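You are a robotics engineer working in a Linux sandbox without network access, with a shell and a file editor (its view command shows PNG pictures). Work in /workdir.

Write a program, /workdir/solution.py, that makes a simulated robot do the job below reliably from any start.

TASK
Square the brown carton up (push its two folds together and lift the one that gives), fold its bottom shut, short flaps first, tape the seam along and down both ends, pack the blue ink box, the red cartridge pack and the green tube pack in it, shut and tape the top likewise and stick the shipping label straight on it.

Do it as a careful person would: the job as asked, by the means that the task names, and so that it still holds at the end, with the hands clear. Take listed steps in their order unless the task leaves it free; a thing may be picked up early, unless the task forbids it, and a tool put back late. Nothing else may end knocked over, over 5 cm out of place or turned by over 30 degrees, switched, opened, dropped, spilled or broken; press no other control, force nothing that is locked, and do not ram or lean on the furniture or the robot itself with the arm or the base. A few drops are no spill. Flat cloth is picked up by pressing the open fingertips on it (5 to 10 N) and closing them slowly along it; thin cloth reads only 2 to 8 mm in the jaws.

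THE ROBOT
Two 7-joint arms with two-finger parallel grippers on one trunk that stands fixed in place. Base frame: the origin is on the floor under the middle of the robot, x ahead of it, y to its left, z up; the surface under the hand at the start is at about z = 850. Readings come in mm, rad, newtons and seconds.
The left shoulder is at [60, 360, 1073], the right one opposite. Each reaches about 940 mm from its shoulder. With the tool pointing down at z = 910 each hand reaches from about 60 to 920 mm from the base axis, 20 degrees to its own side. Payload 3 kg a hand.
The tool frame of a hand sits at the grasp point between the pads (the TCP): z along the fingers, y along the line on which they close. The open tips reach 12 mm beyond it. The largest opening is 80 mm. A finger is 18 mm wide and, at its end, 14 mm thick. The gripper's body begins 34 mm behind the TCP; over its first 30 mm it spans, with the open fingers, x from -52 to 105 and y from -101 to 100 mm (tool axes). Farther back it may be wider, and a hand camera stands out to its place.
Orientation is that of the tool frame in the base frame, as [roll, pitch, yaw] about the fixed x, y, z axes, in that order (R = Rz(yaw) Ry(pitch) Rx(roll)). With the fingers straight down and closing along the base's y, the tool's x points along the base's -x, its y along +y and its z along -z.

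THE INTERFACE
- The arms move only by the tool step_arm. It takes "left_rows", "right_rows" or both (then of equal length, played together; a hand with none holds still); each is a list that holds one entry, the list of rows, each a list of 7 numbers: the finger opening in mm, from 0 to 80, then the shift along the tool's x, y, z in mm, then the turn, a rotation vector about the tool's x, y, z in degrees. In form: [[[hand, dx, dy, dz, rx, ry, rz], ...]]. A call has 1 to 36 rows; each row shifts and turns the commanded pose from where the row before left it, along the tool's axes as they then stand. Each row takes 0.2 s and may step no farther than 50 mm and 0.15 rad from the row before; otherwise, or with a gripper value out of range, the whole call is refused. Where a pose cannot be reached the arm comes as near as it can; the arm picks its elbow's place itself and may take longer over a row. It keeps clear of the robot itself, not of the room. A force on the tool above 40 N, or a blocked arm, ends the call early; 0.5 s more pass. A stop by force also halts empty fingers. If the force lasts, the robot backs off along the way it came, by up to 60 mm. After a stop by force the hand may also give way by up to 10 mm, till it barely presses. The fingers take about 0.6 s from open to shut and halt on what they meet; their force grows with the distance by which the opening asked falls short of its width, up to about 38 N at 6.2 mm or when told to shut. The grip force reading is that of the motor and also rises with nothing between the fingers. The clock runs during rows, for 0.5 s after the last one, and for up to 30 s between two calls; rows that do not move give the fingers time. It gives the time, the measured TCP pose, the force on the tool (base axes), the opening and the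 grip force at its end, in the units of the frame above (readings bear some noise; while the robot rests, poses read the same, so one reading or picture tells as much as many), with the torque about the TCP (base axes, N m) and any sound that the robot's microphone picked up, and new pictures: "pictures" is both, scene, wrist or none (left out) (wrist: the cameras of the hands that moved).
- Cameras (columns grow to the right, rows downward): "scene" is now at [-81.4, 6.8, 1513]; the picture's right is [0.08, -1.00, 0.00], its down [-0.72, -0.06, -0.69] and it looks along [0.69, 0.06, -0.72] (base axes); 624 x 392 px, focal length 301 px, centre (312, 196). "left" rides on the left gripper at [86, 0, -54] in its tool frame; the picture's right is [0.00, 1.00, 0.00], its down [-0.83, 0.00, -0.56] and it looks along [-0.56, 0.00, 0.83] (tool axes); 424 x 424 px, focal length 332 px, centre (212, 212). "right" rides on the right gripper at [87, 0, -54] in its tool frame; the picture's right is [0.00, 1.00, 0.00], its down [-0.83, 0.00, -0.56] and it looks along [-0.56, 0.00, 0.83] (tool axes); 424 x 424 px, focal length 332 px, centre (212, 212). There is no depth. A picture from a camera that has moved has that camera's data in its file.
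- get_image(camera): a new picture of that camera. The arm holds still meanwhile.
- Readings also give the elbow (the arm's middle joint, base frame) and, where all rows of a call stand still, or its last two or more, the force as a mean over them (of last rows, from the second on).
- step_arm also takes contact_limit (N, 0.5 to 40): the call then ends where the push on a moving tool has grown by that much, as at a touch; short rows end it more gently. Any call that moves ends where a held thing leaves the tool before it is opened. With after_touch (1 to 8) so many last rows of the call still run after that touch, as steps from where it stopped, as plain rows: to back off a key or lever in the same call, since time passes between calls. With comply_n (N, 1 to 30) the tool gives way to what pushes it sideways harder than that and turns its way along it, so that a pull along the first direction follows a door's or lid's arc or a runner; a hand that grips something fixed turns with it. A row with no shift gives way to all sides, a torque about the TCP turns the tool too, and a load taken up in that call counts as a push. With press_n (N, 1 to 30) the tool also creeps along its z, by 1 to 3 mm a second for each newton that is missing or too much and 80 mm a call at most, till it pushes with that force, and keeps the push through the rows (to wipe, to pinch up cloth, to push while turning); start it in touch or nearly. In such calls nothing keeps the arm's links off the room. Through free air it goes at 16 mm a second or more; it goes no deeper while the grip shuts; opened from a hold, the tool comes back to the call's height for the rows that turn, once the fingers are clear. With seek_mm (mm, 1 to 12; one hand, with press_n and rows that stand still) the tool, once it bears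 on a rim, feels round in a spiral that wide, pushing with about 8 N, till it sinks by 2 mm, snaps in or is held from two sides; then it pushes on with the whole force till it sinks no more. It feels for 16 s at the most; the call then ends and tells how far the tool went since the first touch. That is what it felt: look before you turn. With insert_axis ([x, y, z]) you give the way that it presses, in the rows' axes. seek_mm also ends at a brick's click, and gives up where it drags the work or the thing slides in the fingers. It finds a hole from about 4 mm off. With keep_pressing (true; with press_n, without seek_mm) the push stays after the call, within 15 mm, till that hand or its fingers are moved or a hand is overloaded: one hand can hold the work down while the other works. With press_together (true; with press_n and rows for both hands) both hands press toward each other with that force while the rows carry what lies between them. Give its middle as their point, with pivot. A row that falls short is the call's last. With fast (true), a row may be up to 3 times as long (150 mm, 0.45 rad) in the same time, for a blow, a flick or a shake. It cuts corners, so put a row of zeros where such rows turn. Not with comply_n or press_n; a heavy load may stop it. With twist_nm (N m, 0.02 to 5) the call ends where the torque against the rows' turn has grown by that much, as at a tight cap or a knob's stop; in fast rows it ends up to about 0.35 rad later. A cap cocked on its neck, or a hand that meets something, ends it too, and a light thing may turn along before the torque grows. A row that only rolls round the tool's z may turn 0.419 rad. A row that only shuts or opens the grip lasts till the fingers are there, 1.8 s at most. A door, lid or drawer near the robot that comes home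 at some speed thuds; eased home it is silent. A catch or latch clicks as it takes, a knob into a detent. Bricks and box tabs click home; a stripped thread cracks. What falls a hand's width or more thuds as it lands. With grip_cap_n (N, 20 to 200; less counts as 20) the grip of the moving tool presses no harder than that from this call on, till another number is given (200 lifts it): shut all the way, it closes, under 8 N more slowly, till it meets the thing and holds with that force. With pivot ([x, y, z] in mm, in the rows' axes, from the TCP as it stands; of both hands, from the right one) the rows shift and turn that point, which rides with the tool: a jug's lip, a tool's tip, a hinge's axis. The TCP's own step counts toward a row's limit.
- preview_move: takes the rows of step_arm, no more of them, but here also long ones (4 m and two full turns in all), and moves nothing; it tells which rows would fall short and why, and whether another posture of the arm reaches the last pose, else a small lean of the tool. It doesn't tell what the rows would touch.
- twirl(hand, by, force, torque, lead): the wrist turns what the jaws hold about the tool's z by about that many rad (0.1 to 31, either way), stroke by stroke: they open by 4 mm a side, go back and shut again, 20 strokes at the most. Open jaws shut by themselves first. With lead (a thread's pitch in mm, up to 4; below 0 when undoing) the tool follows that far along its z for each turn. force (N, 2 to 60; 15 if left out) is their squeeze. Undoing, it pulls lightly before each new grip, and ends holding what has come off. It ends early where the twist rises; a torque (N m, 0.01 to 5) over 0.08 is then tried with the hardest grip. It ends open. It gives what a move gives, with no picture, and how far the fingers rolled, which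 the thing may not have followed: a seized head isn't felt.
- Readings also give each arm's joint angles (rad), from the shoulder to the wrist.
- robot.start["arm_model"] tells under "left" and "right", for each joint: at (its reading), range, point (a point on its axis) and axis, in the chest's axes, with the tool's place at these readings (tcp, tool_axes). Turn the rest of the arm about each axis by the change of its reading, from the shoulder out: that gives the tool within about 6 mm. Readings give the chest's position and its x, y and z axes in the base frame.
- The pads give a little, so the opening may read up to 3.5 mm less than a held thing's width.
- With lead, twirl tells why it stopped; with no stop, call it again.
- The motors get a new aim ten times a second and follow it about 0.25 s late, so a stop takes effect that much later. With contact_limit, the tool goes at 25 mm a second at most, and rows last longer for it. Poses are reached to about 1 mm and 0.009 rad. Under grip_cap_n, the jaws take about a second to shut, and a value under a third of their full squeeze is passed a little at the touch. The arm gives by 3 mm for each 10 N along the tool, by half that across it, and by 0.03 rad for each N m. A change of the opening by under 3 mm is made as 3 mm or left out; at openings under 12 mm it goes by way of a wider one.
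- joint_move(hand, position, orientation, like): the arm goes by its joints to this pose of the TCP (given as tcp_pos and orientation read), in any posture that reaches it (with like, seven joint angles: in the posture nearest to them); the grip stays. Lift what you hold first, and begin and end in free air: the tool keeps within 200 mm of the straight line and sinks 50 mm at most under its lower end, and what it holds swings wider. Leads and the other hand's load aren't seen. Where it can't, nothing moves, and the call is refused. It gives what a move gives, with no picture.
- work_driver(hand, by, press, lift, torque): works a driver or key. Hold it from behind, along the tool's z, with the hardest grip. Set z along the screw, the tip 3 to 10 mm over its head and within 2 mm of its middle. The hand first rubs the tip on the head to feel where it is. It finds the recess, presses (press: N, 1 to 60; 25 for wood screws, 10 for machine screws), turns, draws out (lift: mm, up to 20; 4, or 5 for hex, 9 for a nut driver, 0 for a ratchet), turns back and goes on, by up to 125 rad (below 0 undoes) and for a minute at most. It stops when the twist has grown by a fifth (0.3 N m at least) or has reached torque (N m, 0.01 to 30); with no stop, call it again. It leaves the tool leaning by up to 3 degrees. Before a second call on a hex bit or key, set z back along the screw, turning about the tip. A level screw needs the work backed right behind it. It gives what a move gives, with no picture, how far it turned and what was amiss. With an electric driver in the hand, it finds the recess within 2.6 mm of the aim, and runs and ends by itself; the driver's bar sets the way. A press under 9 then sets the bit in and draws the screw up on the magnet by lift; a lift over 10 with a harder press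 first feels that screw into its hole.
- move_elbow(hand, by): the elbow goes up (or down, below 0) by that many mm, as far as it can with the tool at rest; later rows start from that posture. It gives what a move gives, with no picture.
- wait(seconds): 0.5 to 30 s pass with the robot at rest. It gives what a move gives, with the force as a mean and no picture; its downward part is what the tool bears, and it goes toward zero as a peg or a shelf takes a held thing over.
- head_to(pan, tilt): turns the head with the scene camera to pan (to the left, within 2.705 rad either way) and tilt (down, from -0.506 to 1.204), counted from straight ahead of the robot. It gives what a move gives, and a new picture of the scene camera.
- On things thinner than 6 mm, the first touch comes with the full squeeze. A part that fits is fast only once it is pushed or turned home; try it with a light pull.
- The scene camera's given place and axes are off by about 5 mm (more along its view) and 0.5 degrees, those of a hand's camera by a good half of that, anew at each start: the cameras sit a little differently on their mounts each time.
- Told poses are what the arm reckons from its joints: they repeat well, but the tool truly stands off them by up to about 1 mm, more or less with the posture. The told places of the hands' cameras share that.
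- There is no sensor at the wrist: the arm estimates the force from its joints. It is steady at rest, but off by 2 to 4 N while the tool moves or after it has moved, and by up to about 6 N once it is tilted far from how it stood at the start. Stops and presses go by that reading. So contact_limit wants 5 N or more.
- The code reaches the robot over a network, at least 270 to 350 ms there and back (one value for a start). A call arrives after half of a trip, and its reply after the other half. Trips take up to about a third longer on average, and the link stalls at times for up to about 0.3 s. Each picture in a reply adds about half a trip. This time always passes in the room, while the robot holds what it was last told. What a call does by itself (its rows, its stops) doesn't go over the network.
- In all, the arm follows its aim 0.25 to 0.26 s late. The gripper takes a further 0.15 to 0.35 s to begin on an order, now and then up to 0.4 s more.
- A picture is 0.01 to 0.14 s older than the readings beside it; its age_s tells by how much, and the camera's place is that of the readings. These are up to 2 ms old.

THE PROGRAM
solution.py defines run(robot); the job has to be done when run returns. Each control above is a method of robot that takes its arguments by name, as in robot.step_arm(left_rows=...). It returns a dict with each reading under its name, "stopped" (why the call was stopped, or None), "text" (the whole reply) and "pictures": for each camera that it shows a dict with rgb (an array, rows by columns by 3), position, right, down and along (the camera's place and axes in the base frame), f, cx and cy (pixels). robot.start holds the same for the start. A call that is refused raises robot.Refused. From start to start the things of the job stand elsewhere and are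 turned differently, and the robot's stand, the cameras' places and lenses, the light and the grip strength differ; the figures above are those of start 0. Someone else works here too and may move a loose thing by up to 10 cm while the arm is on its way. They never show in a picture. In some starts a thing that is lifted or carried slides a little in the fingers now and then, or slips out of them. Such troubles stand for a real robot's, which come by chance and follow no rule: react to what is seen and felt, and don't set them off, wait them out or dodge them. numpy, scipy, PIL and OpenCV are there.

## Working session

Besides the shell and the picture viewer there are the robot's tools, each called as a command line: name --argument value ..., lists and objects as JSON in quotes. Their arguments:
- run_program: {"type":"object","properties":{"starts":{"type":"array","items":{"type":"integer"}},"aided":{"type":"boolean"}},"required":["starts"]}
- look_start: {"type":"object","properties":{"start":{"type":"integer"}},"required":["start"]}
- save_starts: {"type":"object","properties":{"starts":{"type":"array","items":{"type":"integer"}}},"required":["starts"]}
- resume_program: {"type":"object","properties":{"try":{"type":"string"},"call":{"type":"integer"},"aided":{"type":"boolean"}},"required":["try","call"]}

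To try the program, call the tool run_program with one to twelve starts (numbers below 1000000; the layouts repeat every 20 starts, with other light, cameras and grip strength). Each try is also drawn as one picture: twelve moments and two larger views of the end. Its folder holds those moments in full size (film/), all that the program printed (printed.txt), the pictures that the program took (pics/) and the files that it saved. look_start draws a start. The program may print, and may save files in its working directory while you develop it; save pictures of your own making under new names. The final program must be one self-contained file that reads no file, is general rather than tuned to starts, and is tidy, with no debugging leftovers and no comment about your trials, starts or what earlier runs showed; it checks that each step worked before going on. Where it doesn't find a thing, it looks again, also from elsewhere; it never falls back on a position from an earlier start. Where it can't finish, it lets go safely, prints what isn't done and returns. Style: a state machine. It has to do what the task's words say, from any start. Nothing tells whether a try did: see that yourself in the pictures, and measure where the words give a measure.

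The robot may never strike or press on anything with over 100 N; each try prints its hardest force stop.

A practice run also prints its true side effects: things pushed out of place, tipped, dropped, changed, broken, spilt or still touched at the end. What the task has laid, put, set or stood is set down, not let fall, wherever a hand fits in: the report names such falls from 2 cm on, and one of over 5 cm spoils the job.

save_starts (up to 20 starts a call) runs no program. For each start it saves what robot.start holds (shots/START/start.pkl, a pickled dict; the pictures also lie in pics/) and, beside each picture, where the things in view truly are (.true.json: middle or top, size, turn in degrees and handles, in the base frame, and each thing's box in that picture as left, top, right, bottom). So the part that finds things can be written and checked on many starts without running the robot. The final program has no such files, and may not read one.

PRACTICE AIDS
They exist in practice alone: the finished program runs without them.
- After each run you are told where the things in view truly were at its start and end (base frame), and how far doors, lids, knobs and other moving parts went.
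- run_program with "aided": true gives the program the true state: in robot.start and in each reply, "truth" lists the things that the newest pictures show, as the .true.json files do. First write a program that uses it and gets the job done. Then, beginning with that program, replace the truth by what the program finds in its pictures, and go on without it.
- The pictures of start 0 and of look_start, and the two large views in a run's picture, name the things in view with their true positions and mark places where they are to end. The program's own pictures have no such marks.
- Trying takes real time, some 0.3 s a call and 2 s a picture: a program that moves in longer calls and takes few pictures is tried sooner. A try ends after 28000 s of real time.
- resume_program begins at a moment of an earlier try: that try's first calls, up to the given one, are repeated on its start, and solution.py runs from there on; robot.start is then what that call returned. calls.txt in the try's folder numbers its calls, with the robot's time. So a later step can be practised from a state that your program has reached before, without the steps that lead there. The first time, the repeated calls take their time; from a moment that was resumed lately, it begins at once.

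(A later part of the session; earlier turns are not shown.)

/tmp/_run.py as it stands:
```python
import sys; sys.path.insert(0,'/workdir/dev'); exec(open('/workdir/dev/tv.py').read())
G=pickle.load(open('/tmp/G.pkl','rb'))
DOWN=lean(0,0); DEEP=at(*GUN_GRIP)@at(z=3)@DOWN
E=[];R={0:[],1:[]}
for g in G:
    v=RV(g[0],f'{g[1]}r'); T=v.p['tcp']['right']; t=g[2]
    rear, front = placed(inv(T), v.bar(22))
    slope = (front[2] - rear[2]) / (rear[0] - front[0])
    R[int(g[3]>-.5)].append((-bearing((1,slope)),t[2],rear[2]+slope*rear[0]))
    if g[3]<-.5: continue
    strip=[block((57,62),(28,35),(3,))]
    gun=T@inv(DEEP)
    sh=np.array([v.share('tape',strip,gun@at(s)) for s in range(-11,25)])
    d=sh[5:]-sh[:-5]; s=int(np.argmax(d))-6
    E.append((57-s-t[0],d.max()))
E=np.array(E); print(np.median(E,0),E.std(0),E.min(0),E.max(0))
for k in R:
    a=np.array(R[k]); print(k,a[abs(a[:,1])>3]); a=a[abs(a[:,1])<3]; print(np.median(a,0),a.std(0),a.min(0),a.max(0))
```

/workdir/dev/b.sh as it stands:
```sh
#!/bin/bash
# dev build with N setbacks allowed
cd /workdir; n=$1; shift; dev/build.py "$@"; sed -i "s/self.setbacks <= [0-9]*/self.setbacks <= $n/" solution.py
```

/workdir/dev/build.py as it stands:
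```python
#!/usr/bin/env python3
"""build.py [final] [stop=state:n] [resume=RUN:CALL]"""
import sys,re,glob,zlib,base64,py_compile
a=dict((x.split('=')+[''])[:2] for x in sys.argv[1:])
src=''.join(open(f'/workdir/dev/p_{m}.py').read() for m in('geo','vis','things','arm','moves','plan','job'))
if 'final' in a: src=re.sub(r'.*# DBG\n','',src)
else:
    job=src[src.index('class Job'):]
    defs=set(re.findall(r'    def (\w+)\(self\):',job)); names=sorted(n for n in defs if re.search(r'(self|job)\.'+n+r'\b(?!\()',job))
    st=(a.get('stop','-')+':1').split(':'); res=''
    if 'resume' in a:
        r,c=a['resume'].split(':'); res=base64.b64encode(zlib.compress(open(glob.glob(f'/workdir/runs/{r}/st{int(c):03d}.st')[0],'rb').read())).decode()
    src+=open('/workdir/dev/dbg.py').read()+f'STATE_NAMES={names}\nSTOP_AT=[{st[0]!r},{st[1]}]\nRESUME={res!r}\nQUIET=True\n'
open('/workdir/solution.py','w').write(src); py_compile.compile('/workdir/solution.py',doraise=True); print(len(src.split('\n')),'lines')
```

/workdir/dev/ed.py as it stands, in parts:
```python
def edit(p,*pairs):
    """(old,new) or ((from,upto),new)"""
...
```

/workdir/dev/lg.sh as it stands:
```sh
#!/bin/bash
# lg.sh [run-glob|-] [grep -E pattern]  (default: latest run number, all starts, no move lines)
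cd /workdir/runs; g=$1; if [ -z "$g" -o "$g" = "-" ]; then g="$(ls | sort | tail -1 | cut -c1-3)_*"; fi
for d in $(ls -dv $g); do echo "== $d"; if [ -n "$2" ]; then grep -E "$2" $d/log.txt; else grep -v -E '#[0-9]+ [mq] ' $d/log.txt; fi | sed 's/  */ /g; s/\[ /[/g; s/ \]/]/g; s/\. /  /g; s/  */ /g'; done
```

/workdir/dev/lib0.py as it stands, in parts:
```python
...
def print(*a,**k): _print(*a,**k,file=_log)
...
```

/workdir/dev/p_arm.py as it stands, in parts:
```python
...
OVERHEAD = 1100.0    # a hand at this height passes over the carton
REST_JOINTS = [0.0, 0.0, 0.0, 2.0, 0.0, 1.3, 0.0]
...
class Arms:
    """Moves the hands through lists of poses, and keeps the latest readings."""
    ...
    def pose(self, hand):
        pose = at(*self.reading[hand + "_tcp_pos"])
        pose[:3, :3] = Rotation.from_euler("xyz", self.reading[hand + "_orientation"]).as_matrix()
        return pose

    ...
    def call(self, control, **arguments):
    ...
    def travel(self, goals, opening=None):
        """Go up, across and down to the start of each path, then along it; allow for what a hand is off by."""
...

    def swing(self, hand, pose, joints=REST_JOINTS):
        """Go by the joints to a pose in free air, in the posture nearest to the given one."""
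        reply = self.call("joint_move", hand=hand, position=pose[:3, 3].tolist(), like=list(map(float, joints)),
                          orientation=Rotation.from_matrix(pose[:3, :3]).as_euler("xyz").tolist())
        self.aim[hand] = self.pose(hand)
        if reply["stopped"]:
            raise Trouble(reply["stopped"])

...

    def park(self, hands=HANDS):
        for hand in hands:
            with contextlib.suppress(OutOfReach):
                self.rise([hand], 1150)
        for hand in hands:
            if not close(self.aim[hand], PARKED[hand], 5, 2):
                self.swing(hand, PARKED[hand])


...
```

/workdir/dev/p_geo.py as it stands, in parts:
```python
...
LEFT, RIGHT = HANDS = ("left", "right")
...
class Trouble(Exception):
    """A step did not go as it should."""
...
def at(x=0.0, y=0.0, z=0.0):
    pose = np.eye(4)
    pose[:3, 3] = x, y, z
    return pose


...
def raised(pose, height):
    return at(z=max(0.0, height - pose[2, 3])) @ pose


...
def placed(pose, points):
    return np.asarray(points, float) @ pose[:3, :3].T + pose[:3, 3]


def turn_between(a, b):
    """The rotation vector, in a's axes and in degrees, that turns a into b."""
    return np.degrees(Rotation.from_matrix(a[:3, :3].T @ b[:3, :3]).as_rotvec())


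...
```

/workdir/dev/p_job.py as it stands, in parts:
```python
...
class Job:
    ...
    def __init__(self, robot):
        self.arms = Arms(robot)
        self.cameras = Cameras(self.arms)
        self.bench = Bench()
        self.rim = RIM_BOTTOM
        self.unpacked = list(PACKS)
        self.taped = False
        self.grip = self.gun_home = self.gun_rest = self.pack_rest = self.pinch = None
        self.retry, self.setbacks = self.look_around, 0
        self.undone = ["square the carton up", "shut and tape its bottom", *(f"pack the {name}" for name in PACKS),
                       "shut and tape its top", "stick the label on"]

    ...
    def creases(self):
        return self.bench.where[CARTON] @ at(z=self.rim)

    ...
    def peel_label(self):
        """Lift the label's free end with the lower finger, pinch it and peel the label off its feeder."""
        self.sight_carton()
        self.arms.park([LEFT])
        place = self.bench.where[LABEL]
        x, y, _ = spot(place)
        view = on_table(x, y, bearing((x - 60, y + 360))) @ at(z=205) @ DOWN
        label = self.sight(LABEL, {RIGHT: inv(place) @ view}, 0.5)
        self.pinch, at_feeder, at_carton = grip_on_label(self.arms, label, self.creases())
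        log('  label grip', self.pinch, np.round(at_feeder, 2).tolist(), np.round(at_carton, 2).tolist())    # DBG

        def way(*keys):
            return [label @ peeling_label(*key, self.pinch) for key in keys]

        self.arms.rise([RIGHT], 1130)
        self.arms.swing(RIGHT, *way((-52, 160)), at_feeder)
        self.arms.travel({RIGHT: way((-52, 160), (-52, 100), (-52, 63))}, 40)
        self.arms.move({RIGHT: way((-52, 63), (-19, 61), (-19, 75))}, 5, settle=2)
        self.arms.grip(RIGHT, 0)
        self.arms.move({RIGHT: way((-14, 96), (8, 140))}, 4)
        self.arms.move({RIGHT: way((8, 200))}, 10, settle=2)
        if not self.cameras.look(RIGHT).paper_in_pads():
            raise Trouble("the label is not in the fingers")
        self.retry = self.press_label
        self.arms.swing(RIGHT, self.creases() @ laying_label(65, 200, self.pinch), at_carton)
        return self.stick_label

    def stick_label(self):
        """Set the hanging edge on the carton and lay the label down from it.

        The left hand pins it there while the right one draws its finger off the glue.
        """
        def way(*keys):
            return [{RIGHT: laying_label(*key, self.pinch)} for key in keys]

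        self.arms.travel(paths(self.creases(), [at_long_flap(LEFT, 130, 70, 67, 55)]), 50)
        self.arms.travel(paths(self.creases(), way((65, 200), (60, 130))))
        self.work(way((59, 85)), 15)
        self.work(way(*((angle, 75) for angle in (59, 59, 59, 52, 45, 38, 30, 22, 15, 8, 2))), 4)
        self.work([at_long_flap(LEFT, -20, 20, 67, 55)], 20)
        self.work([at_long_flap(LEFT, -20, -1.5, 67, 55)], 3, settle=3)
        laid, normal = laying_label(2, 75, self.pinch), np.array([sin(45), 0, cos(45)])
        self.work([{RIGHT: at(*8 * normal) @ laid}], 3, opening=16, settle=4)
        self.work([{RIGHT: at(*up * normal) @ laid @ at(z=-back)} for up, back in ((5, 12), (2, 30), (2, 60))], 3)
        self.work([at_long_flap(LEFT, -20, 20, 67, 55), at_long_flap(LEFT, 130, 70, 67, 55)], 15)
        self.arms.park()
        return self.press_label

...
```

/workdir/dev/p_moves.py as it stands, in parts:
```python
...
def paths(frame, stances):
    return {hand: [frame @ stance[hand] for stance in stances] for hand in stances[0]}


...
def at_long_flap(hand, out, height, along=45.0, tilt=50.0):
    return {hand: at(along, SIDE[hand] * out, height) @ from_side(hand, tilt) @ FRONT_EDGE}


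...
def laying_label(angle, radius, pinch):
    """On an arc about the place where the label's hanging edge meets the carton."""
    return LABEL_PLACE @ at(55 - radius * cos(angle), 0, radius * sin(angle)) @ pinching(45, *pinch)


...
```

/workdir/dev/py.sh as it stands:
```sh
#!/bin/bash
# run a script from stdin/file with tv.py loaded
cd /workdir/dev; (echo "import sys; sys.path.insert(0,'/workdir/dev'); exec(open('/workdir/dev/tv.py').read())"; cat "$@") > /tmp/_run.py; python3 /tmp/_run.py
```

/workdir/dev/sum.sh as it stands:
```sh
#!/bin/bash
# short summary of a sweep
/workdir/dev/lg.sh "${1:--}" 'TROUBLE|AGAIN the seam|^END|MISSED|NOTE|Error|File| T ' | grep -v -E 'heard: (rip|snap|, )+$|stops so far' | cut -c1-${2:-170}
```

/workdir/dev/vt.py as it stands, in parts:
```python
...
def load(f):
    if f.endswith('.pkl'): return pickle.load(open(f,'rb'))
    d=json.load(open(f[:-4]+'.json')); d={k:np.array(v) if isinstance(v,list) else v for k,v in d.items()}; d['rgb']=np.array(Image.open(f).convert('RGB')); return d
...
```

```bash
cd /workdir && python3 - <<'E'
import sys; sys.path.insert(0,'/workdir/dev'); from ed import edit
edit('p_arm.py',(('    def swing(self','    def park(self'),'''    def swing(self, hand, pose, joints=REST_JOINTS, splits=2):
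        """Go by the joints to a pose in free air, in the posture nearest to the given one; if need be, in stages."""
        try:
            reply = self.call("joint_move", hand=hand, position=pose[:3, 3].tolist(), like=list(map(float, joints)),
                              orientation=Rotation.from_matrix(pose[:3, :3]).as_euler("xyz").tolist())
        except Trouble:
            if not splits:
                raise
            midway = (self.posture(hand, pose, joints)[0] + np.array(self.reading[hand + "_joint angles"])) / 2
            self.swing(hand, raised(self.linkage(hand, midway)[0], OVERHEAD), midway, splits - 1)
            self.swing(hand, pose, joints, splits - 1)
            return
        self.aim[hand] = self.pose(hand)
        if reply["stopped"]:
            raise Trouble(reply["stopped"])

    def linkage(self, hand, joints):
        """For given joint angles, the hand's pose, a point on each joint's axis and each axis."""
        model = self.robot.start["arm_model"][hand]
        link, points, axes = at(*self.reading["chest position"]), [], []
        for point, axis, angle in zip(model["point"], model["axis"], np.subtract(joints, model["at"])):
            points.append(placed(link, point))
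            axes.append(link[:3, :3] @ axis)
            hinge = at(*point)
            hinge[:3, :3] = cv2.Rodrigues(np.multiply(axis, angle))[0]
            link = link @ hinge @ at(*np.negative(point))
        tool = at(*model["tcp"])
        tool[:3, :3] = np.transpose(model["tool_axes"])
        return link @ tool, points, axes

    def posture(self, hand, pose, joints):
        """Joint angles near the given ones that reach the pose, and their least distance from a stop."""
        low, high = np.transpose(self.robot.start["arm_model"][hand]["range"])
        for _ in range(40):
            now, points, axes = self.linkage(hand, joints)
            miss = np.append((pose - now)[:3, 3] / 300, now[:3, :3] @ np.radians(turn_between(now, pose)))
            room = np.minimum(joints - low, high - joints)
            if np.linalg.norm(miss) < 0.003:
                return joints, room.min()
            jacobian = np.vstack([np.cross(axes, now[:3, 3] - points).T / 300, np.transpose(axes)])
            ease = np.clip(room / 0.4, 0.05, 1.0)
            change = ease * (jacobian.T @ np.linalg.solve((jacobian * ease) @ jacobian.T + 0.001 * np.eye(6), miss))
            joints = np.clip(joints + change * min(1.0, 0.3 / np.abs(change).max()), low, high)
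        return joints, -1.0

'''))
E
cat > /tmp/k.py <<'E'
exec(open('/workdir/dev/p_arm.py').read())
class R: start=pickle.load(open('/workdir/shots/14/start.pkl','rb'))
A=Arms(R)
for a,b in (([-0.08,-0.55,-0.75,2.66,0.83,0.86,0.04],[0.77,-0.27,-0.08,2.43,-1.03,0.15,-3.15]),([0.46,-0.53,-0.79,2.78,0.57,-0.1,0.56],[0.82,-0.18,0.05,2.2,-0.89,0.85,-3.2]),([-0.86,-0.37,1.51,2.13,2.68,-0.53,-0.34],[-0.18,-0.61,0,2.32,0,1.43,-0.19])):
    P=np.array([A.linkage(RIGHT,q)[0][:3,3] for q in np.linspace(a,b,7)]); print(P.T, np.linalg.norm(P-np.linspace(P[0],P[-1],7),axis=1))
E
dev/py.sh /tmp/k.py
```

```text
[[ 417.2  461.1  510.8  555.5  574.   545.3  459.2]
 [-586.2 -540.5 -479.3 -386.8 -259.7 -111.2   31.5]
 [1072.7 1067.7 1080.3 1104.7 1131.7 1151.8 1158.3]] [  0.   70.8 128.7 160.8 154.5 101.5   0. ]
[[ 508.4  561.   579.1  570.3  546.   515.   480. ]
 [-540.8 -433.3 -319.1 -214.2 -125.   -49.    20.9]
 [1069.  1108.  1128.2 1135.2 1137.7 1145.  1163.6]] [ 0.  63.4 91.5 90.8 70.2 38.6  0. ]
[[ 491.7  578.1  612.3  606.1  571.   509.6  420.7]
 [-135.5 -159.9 -165.9 -179.2 -224.4 -310.4 -425.8]
 [1088.5 1181.7 1257.4 1288.3 1275.1 1237.7 1201. ]] [  0.  125.6 206.1 231.1 198.6 116.2   0. ]
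```

```bash
cd /workdir && python3 - <<'E'
import sys; sys.path.insert(0,'/workdir/dev'); from ed import edit
edit('p_job.py',('''        self.retry = self.press_label
        self.arms.swing(RIGHT, self.creases() @ laying_label(65, 200, self.pinch), at_carton)
        return self.stick_label
''','''        self.retry = self.stick_label
        return self.stick_label
'''),('self.pinch, at_feeder, at_carton = grip','self.pinch, at_feeder, self.at_carton = grip'),('np.round(at_carton, 2)','np.round(self.at_carton, 2)'),
('self.pack_rest = self.pinch = None','self.pack_rest = self.pinch = self.at_carton = None'),
('''        self.arms.travel(paths(self.creases(), [at_long_flap(LEFT, 130, 70, 67, 55)]), 50)
''','''        self.arms.swing(RIGHT, self.creases() @ laying_label(65, 200, self.pinch), self.at_carton)
        self.retry = self.press_label
        self.arms.travel(paths(self.creases(), [at_long_flap(LEFT, 130, 70, 67, 55)]), 50)
'''))
E
dev/b.sh 1 resume=058_start54:302
```

```text
1526 lines
```

resume_program --try "058_start54" --call 302 --aided true

```text
start 54: the program ran to its end; ended at 869 s after 42 calls; force stops 0; side effects: none; picture: runs/064_start54/film.png
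truly, at the start (base frame, mm): brown carton middle [462.0, -25.0, 852.0], turned -96.0 degrees; blue ink box middle [445.0, 307.0, 872.0], turned 39.0 degrees; brown carton inside top [415.0, -21.0, 928.0], turned -96.0 degrees; red cartridge pack middle [620.0, 259.0, 867.0], turned 12.0 degrees; green tube pack middle [447.0, 171.0, 863.0], turned 22.0 degrees; shipping label middle [433.0, -588.0, 925.0], turned -94.0 degrees; brown carton back top flap middle [537.0, -184.0, 861.0], turned to 0.0 degrees (shut 90.0, open 0.0); red tape gun middle [514.0, -392.0, 879.0], turned 21.0 degrees; brown carton left wall middle [465.0, 10.0, 858.0], turned to 2.0 degrees (shut 90.0, open 0.0); brown carton left top flap middle [552.0, 1.0, 858.0], turned to 0.0 degrees (shut 90.0, open 0.0); brown carton left bottom flap middle [378.0, 18.0, 858.0], turned to 0.0 degrees (shut 90.0, open 0.0); carton leaflet middle [840.0, -8.0, 983.0], turned -94.0 degrees; brown carton back wall middle [447.0, -175.0, 861.0], turned to 178.0 degrees (shut 90.0, open 0.0); brown carton front top flap middle [552.0, -35.0, 852.0], turned to 0.0 degrees (shut 90.0, open 0.0); brown carton front bottom flap middle [371.0, -16.0, 852.0], turned to 0.0 degrees (shut 90.0, open 0.0); brown carton back bottom flap middle [356.0, -165.0, 861.0], turned to 0.0 degrees (shut 90.0, open 0.0)
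truly, at the end (base frame, mm): brown carton middle [533.0, 125.0, 905.0], turned -8.0 degrees; shipping label middle [511.0, 21.0, 960.0], turned -98.0 degrees; red tape gun middle [511.0, -378.0, 879.0], turned 23.0 degrees; label feeder middle [459.0, -590.0, 887.0], turned -94.0 degrees; brown carton front top flap middle [527.0, 87.0, 958.0], turned to 90.1 degrees (shut 90.0, open 0.0); brown carton left top flap middle [449.0, 59.0, 954.0], turned to 89.8 degrees (shut 90.0, open 0.0)
truly, parts that move: brown carton back top flap turns from 90 (shut) to 0 (open) degrees: 0 at the start, 0 to 90.1 on the way, 90.1 at the end; brown carton left wall turns from 90 (shut) to 0 (open) degrees: 2 at the start, 2 to 90.1 on the way, 90.1 at the end; brown carton left top flap turns from 90 (shut) to 0 (open) degrees: 0 at the start, 0 to 89.9 on the way, 89.8 at the end; brown carton left bottom flap turns from 90 (shut) to 0 (open) degrees: 0 at the start, 0 to 0 on the way, 0 at the end; brown carton back wall turns from 90 (shut) to 0 (open) degrees: 178 at the start, 89.9 to 178 on the way, 89.9 at the end; brown carton front top flap turns from 90 (shut) to 0 (open) degrees: 0 at the start, 0 to 90.2 on the way, 90.1 at the end; brown carton front bottom flap turns from 90 (shut) to 0 (open) degrees: 0 at the start, 0 to 0 on the way, 0 at the end; brown carton back bottom flap turns from 90 (shut) to 0 (open) degrees: 0 at the start, 0 to 0 on the way, 0 at the end
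The job is done.
```

```bash
cd /workdir && dev/lg.sh - '^[A-Z]|#31[6-9]|#32[0-3]| T ' | cut -c1-150
```

```text
== 064_start54
PEEL_LABEL #302 t758
 #316 m r[417.1 -586.7 1069.] F[1.1 -3.5 1.6] g0.3
 #316 q r[-0.09, -0.54, -0.74, 2.66, 0.84, 0.86, 0.04]
STICK_LABEL #317 t790
 #318 m r[555.9 -387.8 1103.8] F[0.2 -1.7 0.7] g0.3
 #318 q r[0.33, -0.4, -0.4, 2.55, -0.09, 0.5, -1.57]
 #319 m r[461 31.4 1161.6] F[1.6 -1 1.3] g0.3
 #319 q r[0.78, -0.27, -0.1, 2.43, -1.03, 0.15, -3.16]
 #320 m l[603.4 173.1 1041.2] F[0.2 3.4 1.8] g50.0
 #320 q l[0.36, 0.18, -0.3, 2.05, 1.07, 1.29, -2.18]
 #321 m r[480.5 27.8 1092.9] F[-0.1 -1.2 2.8] g0.3
 #321 q r[0.6, -0.11, 0.0, 2.34, -1.61, 0.04, -2.6]
 #322 m r[501.6 25.5 1053.8] F[-0.5 -1.8 2.1] g0.3
 #322 q r[0.6, 0.02, -0.0, 2.23, -2.02, 0.04, -2.2]
 #323 m r[470.1 29.2 986.1] F[-1.2 -0.9 8.5] g0.3
 #323 q r[0.62, 0.08, 0.07, 2.28, -2.36, 0.16, -1.79]
PRESS_LABEL #332 t843
END #343 t869
```

```bash
cd /workdir; dev/b.sh 2
```

```text
1526 lines
```

run_program --starts '[42,43,48,51,57,58,59]' --aided true

```text
start 42: the program ran to its end; ended at 979 s after 392 calls; force stops 1, the hardest at 46 N; side effects: none; picture: runs/065_start42/film.png
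truly, at the start (base frame, mm): brown carton middle [566.0, 8.0, 852.0], turned -81.0 degrees; blue ink box middle [498.0, 349.0, 872.0], turned -20.0 degrees; brown carton inside top [520.0, 0.0, 928.0], turned -81.0 degrees; red cartridge pack middle [495.0, 196.0, 867.0], turned 104.0 degrees; green tube pack middle [622.0, 354.0, 863.0], turned 90.0 degrees; shipping label middle [603.0, -513.0, 925.0], turned -90.0 degrees; brown carton back bottom flap middle [501.0, -155.0, 861.0], turned to 0.0 degrees (shut 90.0, open 0.0); brown carton back wall middle [591.0, -140.0, 861.0], turned to 178.0 degrees (shut 90.0, open 0.0); brown carton front bottom flap middle [476.0, -7.0, 852.0], turned to 0.0 degrees (shut 90.0, open 0.0); brown carton back top flap middle [681.0, -125.0, 861.0], turned to 0.0 degrees (shut 90.0, open 0.0); brown carton left bottom flap middle [474.0, 28.0, 858.0], turned to 0.0 degrees (shut 90.0, open 0.0); brown carton left wall middle [561.0, 42.0, 858.0], turned to 2.0 degrees (shut 90.0, open 0.0); brown carton left top flap middle [647.0, 56.0, 858.0], turned to 0.0 degrees (shut 90.0, open 0.0); brown carton front top flap middle [656.0, 22.0, 852.0], turned to 0.0 degrees (shut 90.0, open 0.0); red tape gun middle [660.0, -338.0, 879.0], turned 10.0 degrees; carton leaflet middle [860.0, 35.0, 983.0], turned -70.0 degrees
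truly, at the end (base frame, mm): brown carton middle [531.0, 126.0, 905.0], turned -8.0 degrees; shipping label middle [512.0, 23.0, 960.0], turned -97.0 degrees; label feeder middle [629.0, -513.0, 887.0], turned -90.0 degrees; red tape gun middle [659.0, -336.0, 879.0], turned 10.0 degrees; brown carton front top flap middle [525.0, 88.0, 958.0], turned to 90.1 degrees (shut 90.0, open 0.0); brown carton left top flap middle [446.0, 59.0, 954.0], turned to 89.8 degrees (shut 90.0, open 0.0)
truly, parts that move: brown carton back bottom flap turns from 90 (shut) to 0 (open) degrees: 0 at the start, 0 to 90.3 on the way, 90 at the end; brown carton back wall turns from 90 (shut) to 0 (open) degrees: 178 at the start, 53.3 to 178 on the way, 89.5 at the end; brown carton front bottom flap turns from 90 (shut) to 0 (open) degrees: 0 at the start, 0 to 90.3 on the way, 90 at the end; brown carton back top flap turns from 90 (shut) to 0 (open) degrees: 0 at the start, -70.7 to 90.3 on the way, 89.9 at the end; brown carton left bottom flap turns from 90 (shut) to 0 (open) degrees: 0 at the start, 0 to 90 on the way, 89.7 at the end; brown carton left wall turns from 90 (shut) to 0 (open) degrees: 2 at the start, 2 to 126.7 on the way, 90.5 at the end; brown carton left top flap turns from 90 (shut) to 0 (open) degrees: 0 at the start, -3.1 to 102.5 on the way, 89.8 at the end; brown carton front top flap turns from 90 (shut) to 0 (open) degrees: 0 at the start, -70.2 to 90.3 on the way, 90.1 at the end
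Could not yet pack the blue ink box: stopped in row 7 (left hand): the held thing left the tool; the commanded pose is now the measured one.
Could not yet pack the blue ink box: stopped in row 7 (left hand): the force on the tool passed its limit at 46 N (the readings are from after the stop); the commanded pose is now the measured one.
The job is done.

start 43: the program ran to its end; ended at 1006 s after 400 calls; force stops 0; side effects: none; picture: runs/065_start43/film.png
truly, at the start (base frame, mm): brown carton middle [550.0, 25.0, 852.0], turned -90.0 degrees; blue ink box middle [702.0, 375.0, 872.0], turned -84.0 degrees; brown carton inside top [503.0, 25.0, 928.0], turned -90.0 degrees; red cartridge pack middle [567.0, 374.0, 867.0], turned -171.0 degrees; green tube pack middle [716.0, 210.0, 863.0], turned -144.0 degrees; shipping label middle [575.0, -490.0, 925.0], turned -90.0 degrees; brown carton back top flap middle [641.0, -125.0, 861.0], turned to 0.0 degrees (shut 90.0, open 0.0); brown carton back wall middle [550.0, -125.0, 861.0], turned to 178.0 degrees (shut 90.0, open 0.0); red tape gun middle [569.0, -351.0, 879.0], turned 10.0 degrees; brown carton back bottom flap middle [459.0, -125.0, 861.0], turned to 0.0 degrees (shut 90.0, open 0.0); brown carton front top flap middle [641.0, 25.0, 852.0], turned to 0.0 degrees (shut 90.0, open 0.0); brown carton left top flap middle [637.0, 60.0, 858.0], turned to 0.0 degrees (shut 90.0, open 0.0); brown carton left wall middle [550.0, 60.0, 858.0], turned to 2.0 degrees (shut 90.0, open 0.0); brown carton left bottom flap middle [463.0, 60.0, 858.0], turned to 0.0 degrees (shut 90.0, open 0.0); carton leaflet middle [919.0, -20.0, 983.0], turned -90.0 degrees; brown carton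 front bottom flap middle [459.0, 25.0, 852.0], turned to 0.0 degrees (shut 90.0, open 0.0)
truly, at the end (base frame, mm): brown carton middle [576.0, 86.0, 905.0], turned -7.0 degrees; shipping label middle [563.0, -16.0, 960.0], turned -95.0 degrees; label feeder middle [601.0, -490.0, 887.0], turned -90.0 degrees; red tape gun middle [570.0, -352.0, 879.0], turned 11.0 degrees
truly, parts that move: brown carton back top flap turns from 90 (shut) to 0 (open) degrees: 0 at the start, -71.1 to 90.3 on the way, 89.9 at the end; brown carton back wall turns from 90 (shut) to 0 (open) degrees: 178 at the start, 52.9 to 178 on the way, 90.9 at the end; brown carton back bottom flap turns from 90 (shut) to 0 (open) degrees: 0 at the start, 0 to 90.3 on the way, 90 at the end; brown carton front top flap turns from 90 (shut) to 0 (open) degrees: 0 at the start, -73 to 90.3 on the way, 90.1 at the end; brown carton left top flap turns from 90 (shut) to 0 (open) degrees: 0 at the start, -2.9 to 102.5 on the way, 89.8 at the end; brown carton left wall turns from 90 (shut) to 0 (open) degrees: 2 at the start, 2 to 127.1 on the way, 89.1 at the end; brown carton left bottom flap turns from 90 (shut) to 0 (open) degrees: 0 at the start, 0 to 90 on the way, 89.7 at the end; brown carton front bottom flap turns from 90 (shut) to 0 (open) degrees: 0 at the start, 0 to 90.1 on the way, 90 at the end
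Could not yet pack the red cartridge pack: stopped in row 36 (left hand): the force on the tool changed by as much as was asked; the commanded pose now lies on the row's line, as far along as the tool got.
The job is done.

start 48: the program ran to its end; ended at 851 s after 337 calls; force stops 0; side effects: none; picture: runs/065_start48/film.png
truly, at the start (base frame, mm): brown carton middle [540.0, -37.0, 852.0], turned -69.0 degrees; blue ink box middle [592.0, 147.0, 872.0], turned 19.0 degrees; brown carton inside top [496.0, -55.0, 928.0], turned -69.0 degrees; red cartridge pack middle [510.0, 265.0, 867.0], turned -87.0 degrees; green tube pack middle [647.0, 235.0, 863.0], turned 3.0 degrees; shipping label middle [559.0, -632.0, 925.0], turned -75.0 degrees; brown carton back bottom flap middle [510.0, -210.0, 861.0], turned to 0.0 degrees (shut 90.0, open 0.0); brown carton back wall middle [595.0, -177.0, 861.0], turned to 178.0 degrees (shut 90.0, open 0.0); brown carton front bottom flap middle [455.0, -71.0, 852.0], turned to 0.0 degrees (shut 90.0, open 0.0); brown carton left bottom flap middle [446.0, -36.0, 858.0], turned to 0.0 degrees (shut 90.0, open 0.0); brown carton left top flap middle [609.0, 27.0, 858.0], turned to 0.0 degrees (shut 90.0, open 0.0); brown carton left wall middle [528.0, -5.0, 858.0], turned to 2.0 degrees (shut 90.0, open 0.0); brown carton back top flap middle [680.0, -144.0, 861.0], turned to 0.0 degrees (shut 90.0, open 0.0); brown carton front top flap middle [625.0, -4.0, 852.0], turned to 0.0 degrees (shut 90.0, open 0.0); red tape gun middle [682.0, -398.0, 879.0], turned -7.0 degrees
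truly, at the end (base frame, mm): brown carton middle [579.0, 87.0, 905.0], turned -8.0 degrees; shipping label middle [562.0, -17.0, 960.0], turned -97.0 degrees; label feeder middle [585.0, -625.0, 887.0], turned -75.0 degrees; red tape gun middle [685.0, -400.0, 879.0], turned -6.0 degrees
truly, parts that move: brown carton back bottom flap turns from 90 (shut) to 0 (open) degrees: 0 at the start, 0 to 90.2 on the way, 90 at the end; brown carton back wall turns from 90 (shut) to 0 (open) degrees: 178 at the start, 53.3 to 178 on the way, 91 at the end; brown carton front bottom flap turns from 90 (shut) to 0 (open) degrees: 0 at the start, 0 to 90.2 on the way, 90 at the end; brown carton left bottom flap turns from 90 (shut) to 0 (open) degrees: 0 at the start, 0 to 89.9 on the way, 89.7 at the end; brown carton left top flap turns from 90 (shut) to 0 (open) degrees: 0 at the start, -3.2 to 101 on the way, 89.8 at the end; brown carton left wall turns from 90 (shut) to 0 (open) degrees: 2 at the start, 2 to 126.7 on the way, 89 at the end; brown carton back top flap turns from 90 (shut) to 0 (open) degrees: 0 at the start, -70.9 to 90.3 on the way, 90 at the end; brown carton front top flap turns from 90 (shut) to 0 (open) degrees: 0 at the start, -70.3 to 90.3 on the way, 90.1 at the end
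The job is done.

start 51: the program ran to its end; ended at 850 s after 346 calls; force stops 0; side effects: none; picture: runs/065_start51/film.png
truly, at the start (base frame, mm): blue ink box middle [465.0, 211.0, 872.0], turned 147.0 degrees; brown carton inside top [398.0, 4.0, 928.0], turned -79.0 degrees; red cartridge pack middle [649.0, 214.0, 867.0], turned 161.0 degrees; green tube pack middle [749.0, 355.0, 863.0], turned 177.0 degrees; shipping label middle [542.0, -521.0, 925.0], turned -69.0 degrees; red tape gun middle [599.0, -305.0, 879.0], turned 11.0 degrees; brown carton back top flap middle [562.0, -118.0, 861.0], turned to 0.0 degrees (shut 90.0, open 0.0); brown carton back wall middle [472.0, -135.0, 861.0], turned to 178.0 degrees (shut 90.0, open 0.0); brown carton back bottom flap middle [382.0, -152.0, 861.0], turned to 0.0 degrees (shut 90.0, open 0.0); brown carton front top flap middle [534.0, 29.0, 852.0], turned to 0.0 degrees (shut 90.0, open 0.0); brown carton left top flap middle [524.0, 63.0, 858.0], turned to 0.0 degrees (shut 90.0, open 0.0); brown carton left wall middle [438.0, 47.0, 858.0], turned to 2.0 degrees (shut 90.0, open 0.0); label feeder middle [566.0, -511.0, 887.0], turned -69.0 degrees; brown carton front bottom flap middle [354.0, -4.0, 852.0], turned to 0.0 degrees (shut 90.0, open 0.0); brown carton left bottom flap middle [352.0, 31.0, 858.0], turned to 0.0 degrees (shut 90.0, open 0.0); carton leaflet middle [908.0, 13.0, 983.0], turned -84.0 degrees
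truly, at the end (base frame, mm): brown carton middle [580.0, 87.0, 905.0], turned -7.0 degrees; shipping label middle [560.0, -14.0, 960.0], turned -97.0 degrees; label feeder middle [566.0, -511.0, 887.0], turned -69.0 degrees; red tape gun middle [601.0, -302.0, 879.0], turned 12.0 degrees
truly, parts that move: brown carton back top flap turns from 90 (shut) to 0 (open) degrees: 0 at the start, -70.2 to 90.3 on the way, 90 at the end; brown carton back wall turns from 90 (shut) to 0 (open) degrees: 178 at the start, 53.8 to 178 on the way, 90.3 at the end; brown carton back bottom flap turns from 90 (shut) to 0 (open) degrees: 0 at the start, 0 to 90.3 on the way, 90 at the end; brown carton front top flap turns from 90 (shut) to 0 (open) degrees: 0 at the start, -70.1 to 90.3 on the way, 90.1 at the end; brown carton left top flap turns from 90 (shut) to 0 (open) degrees: 0 at the start, -2.8 to 101.5 on the way, 89.8 at the end; brown carton left wall turns from 90 (shut) to 0 (open) degrees: 2 at the start, 2 to 126.2 on the way, 89.7 at the end; brown carton front bottom flap turns from 90 (shut) to 0 (open) degrees: 0 at the start, 0 to 90.3 on the way, 90 at the end; brown carton left bottom flap turns from 90 (shut) to 0 (open) degrees: 0 at the start, 0 to 90 on the way, 89.7 at the end
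The job is done.

start 57: the program ran to its end; ended at 937 s after 390 calls; force stops 0; side effects: none; picture: runs/065_start57/film.png
truly, at the start (base frame, mm): blue ink box middle [341.0, 212.0, 872.0], turned -86.0 degrees; brown carton inside top [350.0, 18.0, 928.0], turned -100.0 degrees; red cartridge pack middle [438.0, 224.0, 867.0], turned -15.0 degrees; green tube pack middle [584.0, 219.0, 863.0], turned -6.0 degrees; shipping label middle [556.0, -546.0, 925.0], turned -91.0 degrees; carton leaflet middle [818.0, -46.0, 983.0], turned -90.0 degrees; red tape gun middle [582.0, -391.0, 879.0], turned 4.0 degrees; brown carton back top flap middle [461.0, -154.0, 861.0], turned to 0.0 degrees (shut 90.0, open 0.0); brown carton left top flap middle [489.0, 30.0, 858.0], turned to 0.0 degrees (shut 90.0, open 0.0); brown carton left wall middle [403.0, 44.0, 858.0], turned to 2.0 degrees (shut 90.0, open 0.0); brown carton back wall middle [371.0, -138.0, 861.0], turned to 178.0 degrees (shut 90.0, open 0.0)
truly, at the end (base frame, mm): brown carton middle [530.0, 127.0, 905.0], turned -8.0 degrees; shipping label middle [513.0, 24.0, 960.0], turned -96.0 degrees; label feeder middle [582.0, -547.0, 887.0], turned -91.0 degrees; red tape gun middle [583.0, -391.0, 879.0], turned 4.0 degrees; brown carton front top flap middle [525.0, 89.0, 958.0], turned to 90.0 degrees (shut 90.0, open 0.0); brown carton left top flap middle [447.0, 61.0, 954.0], turned to 89.7 degrees (shut 90.0, open 0.0)
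truly, parts that move: brown carton back top flap turns from 90 (shut) to 0 (open) degrees: 0 at the start, -70.5 to 90.3 on the way, 89.9 at the end; brown carton left top flap turns from 90 (shut) to 0 (open) degrees: 0 at the start, -2.9 to 101.2 on the way, 89.7 at the end; brown carton left wall turns from 90 (shut) to 0 (open) degrees: 2 at the start, 2 to 126.6 on the way, 89.4 at the end; brown carton back wall turns from 90 (shut) to 0 (open) degrees: 178 at the start, 53.4 to 178 on the way, 90.6 at the end; brown carton left bottom flap turns from 90 (shut) to 0 (open) degrees: 0 at the start, 0 to 90 on the way, 89.7 at the end; brown carton back bottom flap turns from 90 (shut) to 0 (open) degrees: 0 at the start, 0 to 90.3 on the way, 90 at the end; brown carton front bottom flap turns from 90 (shut) to 0 (open) degrees: 0 at the start, 0 to 90.3 on the way, 90 at the end; brown carton front top flap turns from 90 (shut) to 0 (open) degrees: 0 at the start, -71.2 to 90.3 on the way, 90 at the end
Could not yet pack the blue ink box: stopped in row 7 (left hand): the force on the tool changed by as much as was asked; the commanded pose now lies on the row's line, as far along as the tool got.
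The job is done.

start 58: the program ran to its end; ended at 653 s after 270 calls; force stops 0; side effects: none; picture: runs/065_start58/film.png
truly, at the start (base frame, mm): brown carton middle [467.0, 3.0, 852.0], turned -107.0 degrees; blue ink box middle [388.0, 279.0, 872.0], turned -93.0 degrees; brown carton inside top [422.0, 17.0, 928.0], turned -107.0 degrees; red cartridge pack middle [558.0, 190.0, 867.0], turned 5.0 degrees; green tube pack middle [664.0, 303.0, 863.0], turned 66.0 degrees; shipping label middle [571.0, -568.0, 925.0], turned -100.0 degrees; brown carton back top flap middle [511.0, -167.0, 861.0], turned to 0.0 degrees (shut 90.0, open 0.0); brown carton back wall middle [423.0, -140.0, 861.0], turned to 178.0 degrees (shut 90.0, open 0.0); brown carton front top flap middle [555.0, -24.0, 852.0], turned to 0.0 degrees (shut 90.0, open 0.0); brown carton left top flap middle [561.0, 11.0, 858.0], turned to 0.0 degrees (shut 90.0, open 0.0); brown carton left wall middle [477.0, 36.0, 858.0], turned to 2.0 degrees (shut 90.0, open 0.0); brown carton back bottom flap middle [336.0, -114.0, 861.0], turned to 0.0 degrees (shut 90.0, open 0.0); red tape gun middle [593.0, -380.0, 879.0], turned -13.0 degrees; brown carton front bottom flap middle [380.0, 30.0, 852.0], turned to 0.0 degrees (shut 90.0, open 0.0); brown carton left bottom flap middle [394.0, 62.0, 858.0], turned to 0.0 degrees (shut 90.0, open 0.0); carton leaflet middle [845.0, -17.0, 983.0], turned -95.0 degrees
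truly, at the end (base frame, mm): brown carton middle [533.0, 23.0, 905.0], turned -10.0 degrees; blue ink box middle [592.0, -67.0, 879.0], turned -102.0 degrees; green tube pack middle [664.0, 303.0, 863.0], turned 66.0 degrees; shipping label middle [571.0, -568.0, 925.0], turned -100.0 degrees; brown carton back top flap middle [503.0, -149.0, 990.0], turned to -34.0 degrees (shut 90.0, open 0.0); red tape gun middle [594.0, -379.0, 879.0], turned -12.0 degrees; label feeder middle [597.0, -573.0, 887.0], turned -100.0 degrees; brown carton back wall middle [507.0, -128.0, 905.0], turned to 90.6 degrees (shut 90.0, open 0.0); brown carton left top flap middle [409.0, -32.0, 992.0], turned to -1.5 degrees (shut 90.0, open 0.0)
truly, parts that move: brown carton back top flap turns from 90 (shut) to 0 (open) degrees: 0 at the start, -70.8 to 1.1 on the way, -34 at the end; brown carton back wall turns from 90 (shut) to 0 (open) degrees: 178 at the start, 53.3 to 178 on the way, 90.6 at the end; brown carton front top flap turns from 90 (shut) to 0 (open) degrees: 0 at the start, -71.8 to 0.7 on the way, -34.6 at the end; brown carton left top flap turns from 90 (shut) to 0 (open) degrees: 0 at the start, -2.5 to 0 on the way, -1.5 at the end; brown carton left wall turns from 90 (shut) to 0 (open) degrees: 2 at the start, 2 to 126.7 on the way, 89.4 at the end; brown carton back bottom flap turns from 90 (shut) to 0 (open) degrees: 0 at the start, 0 to 90.3 on the way, 90 at the end; brown carton front bottom flap turns from 90 (shut) to 0 (open) degrees: 0 at the start, 0 to 90.3 on the way, 90 at the end; brown carton left bottom flap turns from 90 (shut) to 0 (open) degrees: 0 at the start, 0 to 90 on the way, 89.7 at the end
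Could not yet pack the green tube pack: the green tube pack does not show clearly.
Could not yet pack the green tube pack: the green tube pack does not show clearly.
Could not yet pack the green tube pack: the green tube pack does not show clearly.
Not done: pack the green tube pack, shut and tape its top, stick the label on.

start 59: the program ran to its end; ended at 872 s after 340 calls; force stops 0; side effects: none; picture: runs/065_start59/film.png
truly, at the start (base frame, mm): brown carton middle [474.0, 17.0, 852.0], turned -86.0 degrees; blue ink box middle [442.0, 360.0, 872.0], turned -8.0 degrees; brown carton inside top [427.0, 13.0, 928.0], turned -86.0 degrees; red cartridge pack middle [514.0, 188.0, 867.0], turned -4.0 degrees; green tube pack middle [658.0, 213.0, 863.0], turned 89.0 degrees; shipping label middle [602.0, -528.0, 925.0], turned -90.0 degrees; red tape gun middle [598.0, -328.0, 879.0], turned 21.0 degrees; brown carton back top flap middle [576.0, -125.0, 861.0], turned to 0.0 degrees (shut 90.0, open 0.0); brown carton back wall middle [485.0, -133.0, 861.0], turned to 178.0 degrees (shut 90.0, open 0.0); brown carton left top flap middle [558.0, 59.0, 858.0], turned to 0.0 degrees (shut 90.0, open 0.0); brown carton left wall middle [471.0, 52.0, 858.0], turned to 2.0 degrees (shut 90.0, open 0.0); carton leaflet middle [874.0, 94.0, 983.0], turned -94.0 degrees; brown carton front top flap middle [565.0, 24.0, 852.0], turned to 0.0 degrees (shut 90.0, open 0.0); brown carton back bottom flap middle [394.0, -140.0, 861.0], turned to 0.0 degrees (shut 90.0, open 0.0); brown carton left bottom flap middle [384.0, 45.0, 858.0], turned to 0.0 degrees (shut 90.0, open 0.0); label feeder middle [628.0, -528.0, 887.0], turned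 -90.0 degrees
truly, at the end (base frame, mm): brown carton middle [549.0, 118.0, 905.0], turned -8.0 degrees; shipping label middle [532.0, 16.0, 960.0], turned -98.0 degrees; label feeder middle [628.0, -528.0, 887.0], turned -90.0 degrees; red tape gun middle [600.0, -330.0, 879.0], turned 21.0 degrees; brown carton front top flap middle [544.0, 80.0, 958.0], turned to 90.1 degrees (shut 90.0, open 0.0)
truly, parts that move: brown carton back top flap turns from 90 (shut) to 0 (open) degrees: 0 at the start, -69.2 to 90.3 on the way, 90 at the end; brown carton back wall turns from 90 (shut) to 0 (open) degrees: 178 at the start, 53.4 to 178 on the way, 89.9 at the end; brown carton left top flap turns from 90 (shut) to 0 (open) degrees: 0 at the start, -2.5 to 100 on the way, 89.8 at the end; brown carton left wall turns from 90 (shut) to 0 (open) degrees: 2 at the start, 2 to 126.6 on the way, 90.1 at the end; brown carton front top flap turns from 90 (shut) to 0 (open) degrees: 0 at the start, -69.4 to 90.3 on the way, 90.1 at the end; brown carton back bottom flap turns from 90 (shut) to 0 (open) degrees: 0 at the start, 0 to 90.3 on the way, 90 at the end; brown carton left bottom flap turns from 90 (shut) to 0 (open) degrees: 0 at the start, 0 to 90 on the way, 89.7 at the end; brown carton front bottom flap turns from 90 (shut) to 0 (open) degrees: 0 at the start, 0 to 90.3 on the way, 90 at the end
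The job is done.
```

```bash
cd /workdir; dev/sum.sh - 130 | grep -v -E "NOTE (opened|cut -3[468] heard: snap)"
```

```text
== 065_start42
 NOTE gun 44.2 [56.3 3 -0.1] [0 0 2.4]
 NOTE gun 44.2 [57.2 3.1 0.2] [0 0 -0.8]
 NOTE slid 1 0.91
 NOTE heard [118 -44][118 -14][98 12.][-120 -17][-120 -44] 13 0
 NOTE gun 43.6 [56.5 1.9 0.7] [0 0 2.5]
 #167 T heard: thud
 #167 T stopped in row 7 (left hand): the held thing left the tool; the commanded pose is now the measured one
TROUBLE take_pack stopped in row 7 (left hand): the held thing left the tool; the commanded pose is now the measured one
 #170 T stopped in row 7 (left hand): the force on the tool passed its limit at 46 N (the readings are from after the stop); the c
TROUBLE recover stopped in row 7 (left hand): the force on the tool passed its limit at 46 N (the readings are from after the stop
 NOTE gun 44.4 [56.7 3.6 -0.1] [0 0 -0.6]
 NOTE gun 43.8 [56.8 3.6 -0.1] [0 0 4.4]
 NOTE slid 0 0.91
 NOTE heard [118 -44][118 -14][98 12.][-120 -17][-120 -44] 13 0
 NOTE gun 43.9 [56.6 3.4 0.] [0 0 -2.2]
END #392 t978
== 065_start43
 NOTE gun 28.9 [57.7 2.6 0.6] [0 0 4.5]
 NOTE gun 28.9 [57.7 2.1 0.8] [0 0 -1.6]
 NOTE slid 0 0.92
 NOTE heard [118 -44][118 -14][98 10.5][-120 -17][-120 -44] 13 0
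 NOTE gun 28.7 [57.1 -0 3.2] [0.4 0 12.8]
 #197 T stopped in row 36 (left hand): the force on the tool changed by as much as was asked; the commanded pose now lies on the r
TROUBLE stow_pack stopped in row 36 (left hand): the force on the tool changed by as much as was asked; the commanded pose now lie
 #229 T the left forearm leant on something, up to 5 N
 #230 T the left forearm leant on something, up to 4 N
 NOTE gun 28.8 [58.2 3.9 -0.6] [0 0 -1.2]
 NOTE gun 29.2 [58.3 3.3 -0.2] [0 0 1.2]
 NOTE slid -1 0.91
 NOTE heard [118 -44][118 -14][98 10.5][-120 -17][-120 -44] 13 0
 NOTE gun 28.7 [57.2 3.1 0.3] [0 0 1.5]
END #400 t1005
== 065_start48
 NOTE gun 27.7 [54.3 2.7 -0.5] [0 0 -3.1]
 NOTE gun 28.1 [55.1 3.2 0.1] [0 0 -2.1]
 NOTE slid 3 0.9
 NOTE heard [118 -44][118 -14][98 16.5][-120 -17][-120 -44] 13 0
 NOTE gun 27.9 [54 2.1 0.4] [0 0 2.]
 NOTE gun 28.0 [55.6 3.7 -0.9] [0 0 -1.]
 NOTE gun 27.1 [56.4 4 -0.4] [0.1 0 5.6]
 NOTE slid 1 0.91
 NOTE heard [118 -44][118 -14][98 15.][-120 -17][-120 -44] 13 0
 NOTE gun 28.3 [54.1 3.4 -0.2] [0 0 1.7]
END #337 t850
== 065_start51
 NOTE gun 25.0 [57.2 2.8 -0.4] [0 0 -3.8]
 NOTE gun 24.0 [57.3 3.2 -0.7] [0 0 -0.1]
 NOTE slid 0 0.91
 NOTE heard [118 -44][118 -14][98 12.][-120 -17][-120 -44] 13 0
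 NOTE gun 24.2 [56.1 2.6 0.3] [0 0 -1.2]
 NOTE gun 24.6 [58 3.2 -0.2] [0 0 -2.9]
 NOTE gun 24.7 [57.5 2.2 0.6] [0 0 0.8]
 NOTE slid 0 0.92
 NOTE heard [118 -44][118 -14][98 12.][-114 -17][-114 -44] 13 0
 NOTE gun 25.0 [55.7 1 1.9] [0 0 1.3]
END #346 t850
== 065_start57
 NOTE gun 39.3 [57.8 3.4 -0.2] [0 0 -1.]
 NOTE gun 39.1 [57.9 3.4 -0.1] [0 0 -2.8]
 NOTE slid -1 0.9
 NOTE heard [118 -44][118 -14][98 9.][-120 -17][-120 -44] 13 0
 NOTE gun 38.7 [57.9 4.1 -0.6] [0 0 -1.3]
 #167 T stopped in row 7 (left hand): the force on the tool changed by as much as was asked; the commanded pose now lies on the ro
TROUBLE take_pack stopped in row 7 (left hand): the force on the tool changed by as much as was asked; the commanded pose now lies
 NOTE gun 38.6 [57.2 3.5 -0.1] [0 0 -1.1]
 NOTE gun 39.2 [58 3.8 -0.4] [0 0 2.5]
 NOTE slid -1 0.91
 NOTE heard [118 -44][118 -14][98 10.5][-120 -17][-120 -44] 13 0
 NOTE gun 38.7 [56.9 4.2 -0.3] [0 0 0.4]
END #390 t937
== 065_start58
 NOTE gun 45.0 [57.2 3.6 -0.3] [0 0 -1.3]
 NOTE gun 44.4 [55.7 3.2 -0.5] [0 0 -2.3]
 NOTE slid 1 0.91
 NOTE heard [118 -44][118 -14][98 12.][-120 -17][-120 -44] 13 0
 NOTE gun 44.9 [56.9 2.6 -0.1] [0 0 -1.7]
 #183 T stopped in row 9 (left hand): the force on the tool changed by as much as was asked; the commanded pose now lies on the ro
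TROUBLE take_pack the green tube pack does not show clearly
TROUBLE take_pack the green tube pack does not show clearly
TROUBLE take_pack the green tube pack does not show clearly
END #270 t650
== 065_start59
 NOTE gun 39.9 [57.1 2.8 -0.2] [0 0 1.8]
 NOTE gun 39.8 [57.4 3.8 -0.3] [0 0 -0.9]
 NOTE slid 0 0.89
 NOTE heard [118 -44][118 -14][98 10.5][-120 -17][-120 -44] 13 0
 NOTE gun 39.8 [56.5 2.7 0.] [0 0 -2.2]
 NOTE gun 39.9 [55.8 2.1 -0.1] [0 0 -4.]
 NOTE gun 40.0 [56.2 3.2 -0.2] [0 0 2.9]
 NOTE slid 2 0.9
 NOTE heard [118 -44][118 -14][98 13.5][-120 -17][-120 -44] 13 0
 NOTE gun 40.1 [55.4 2 -0.2] [0 0 -0.1]
END #340 t872
```

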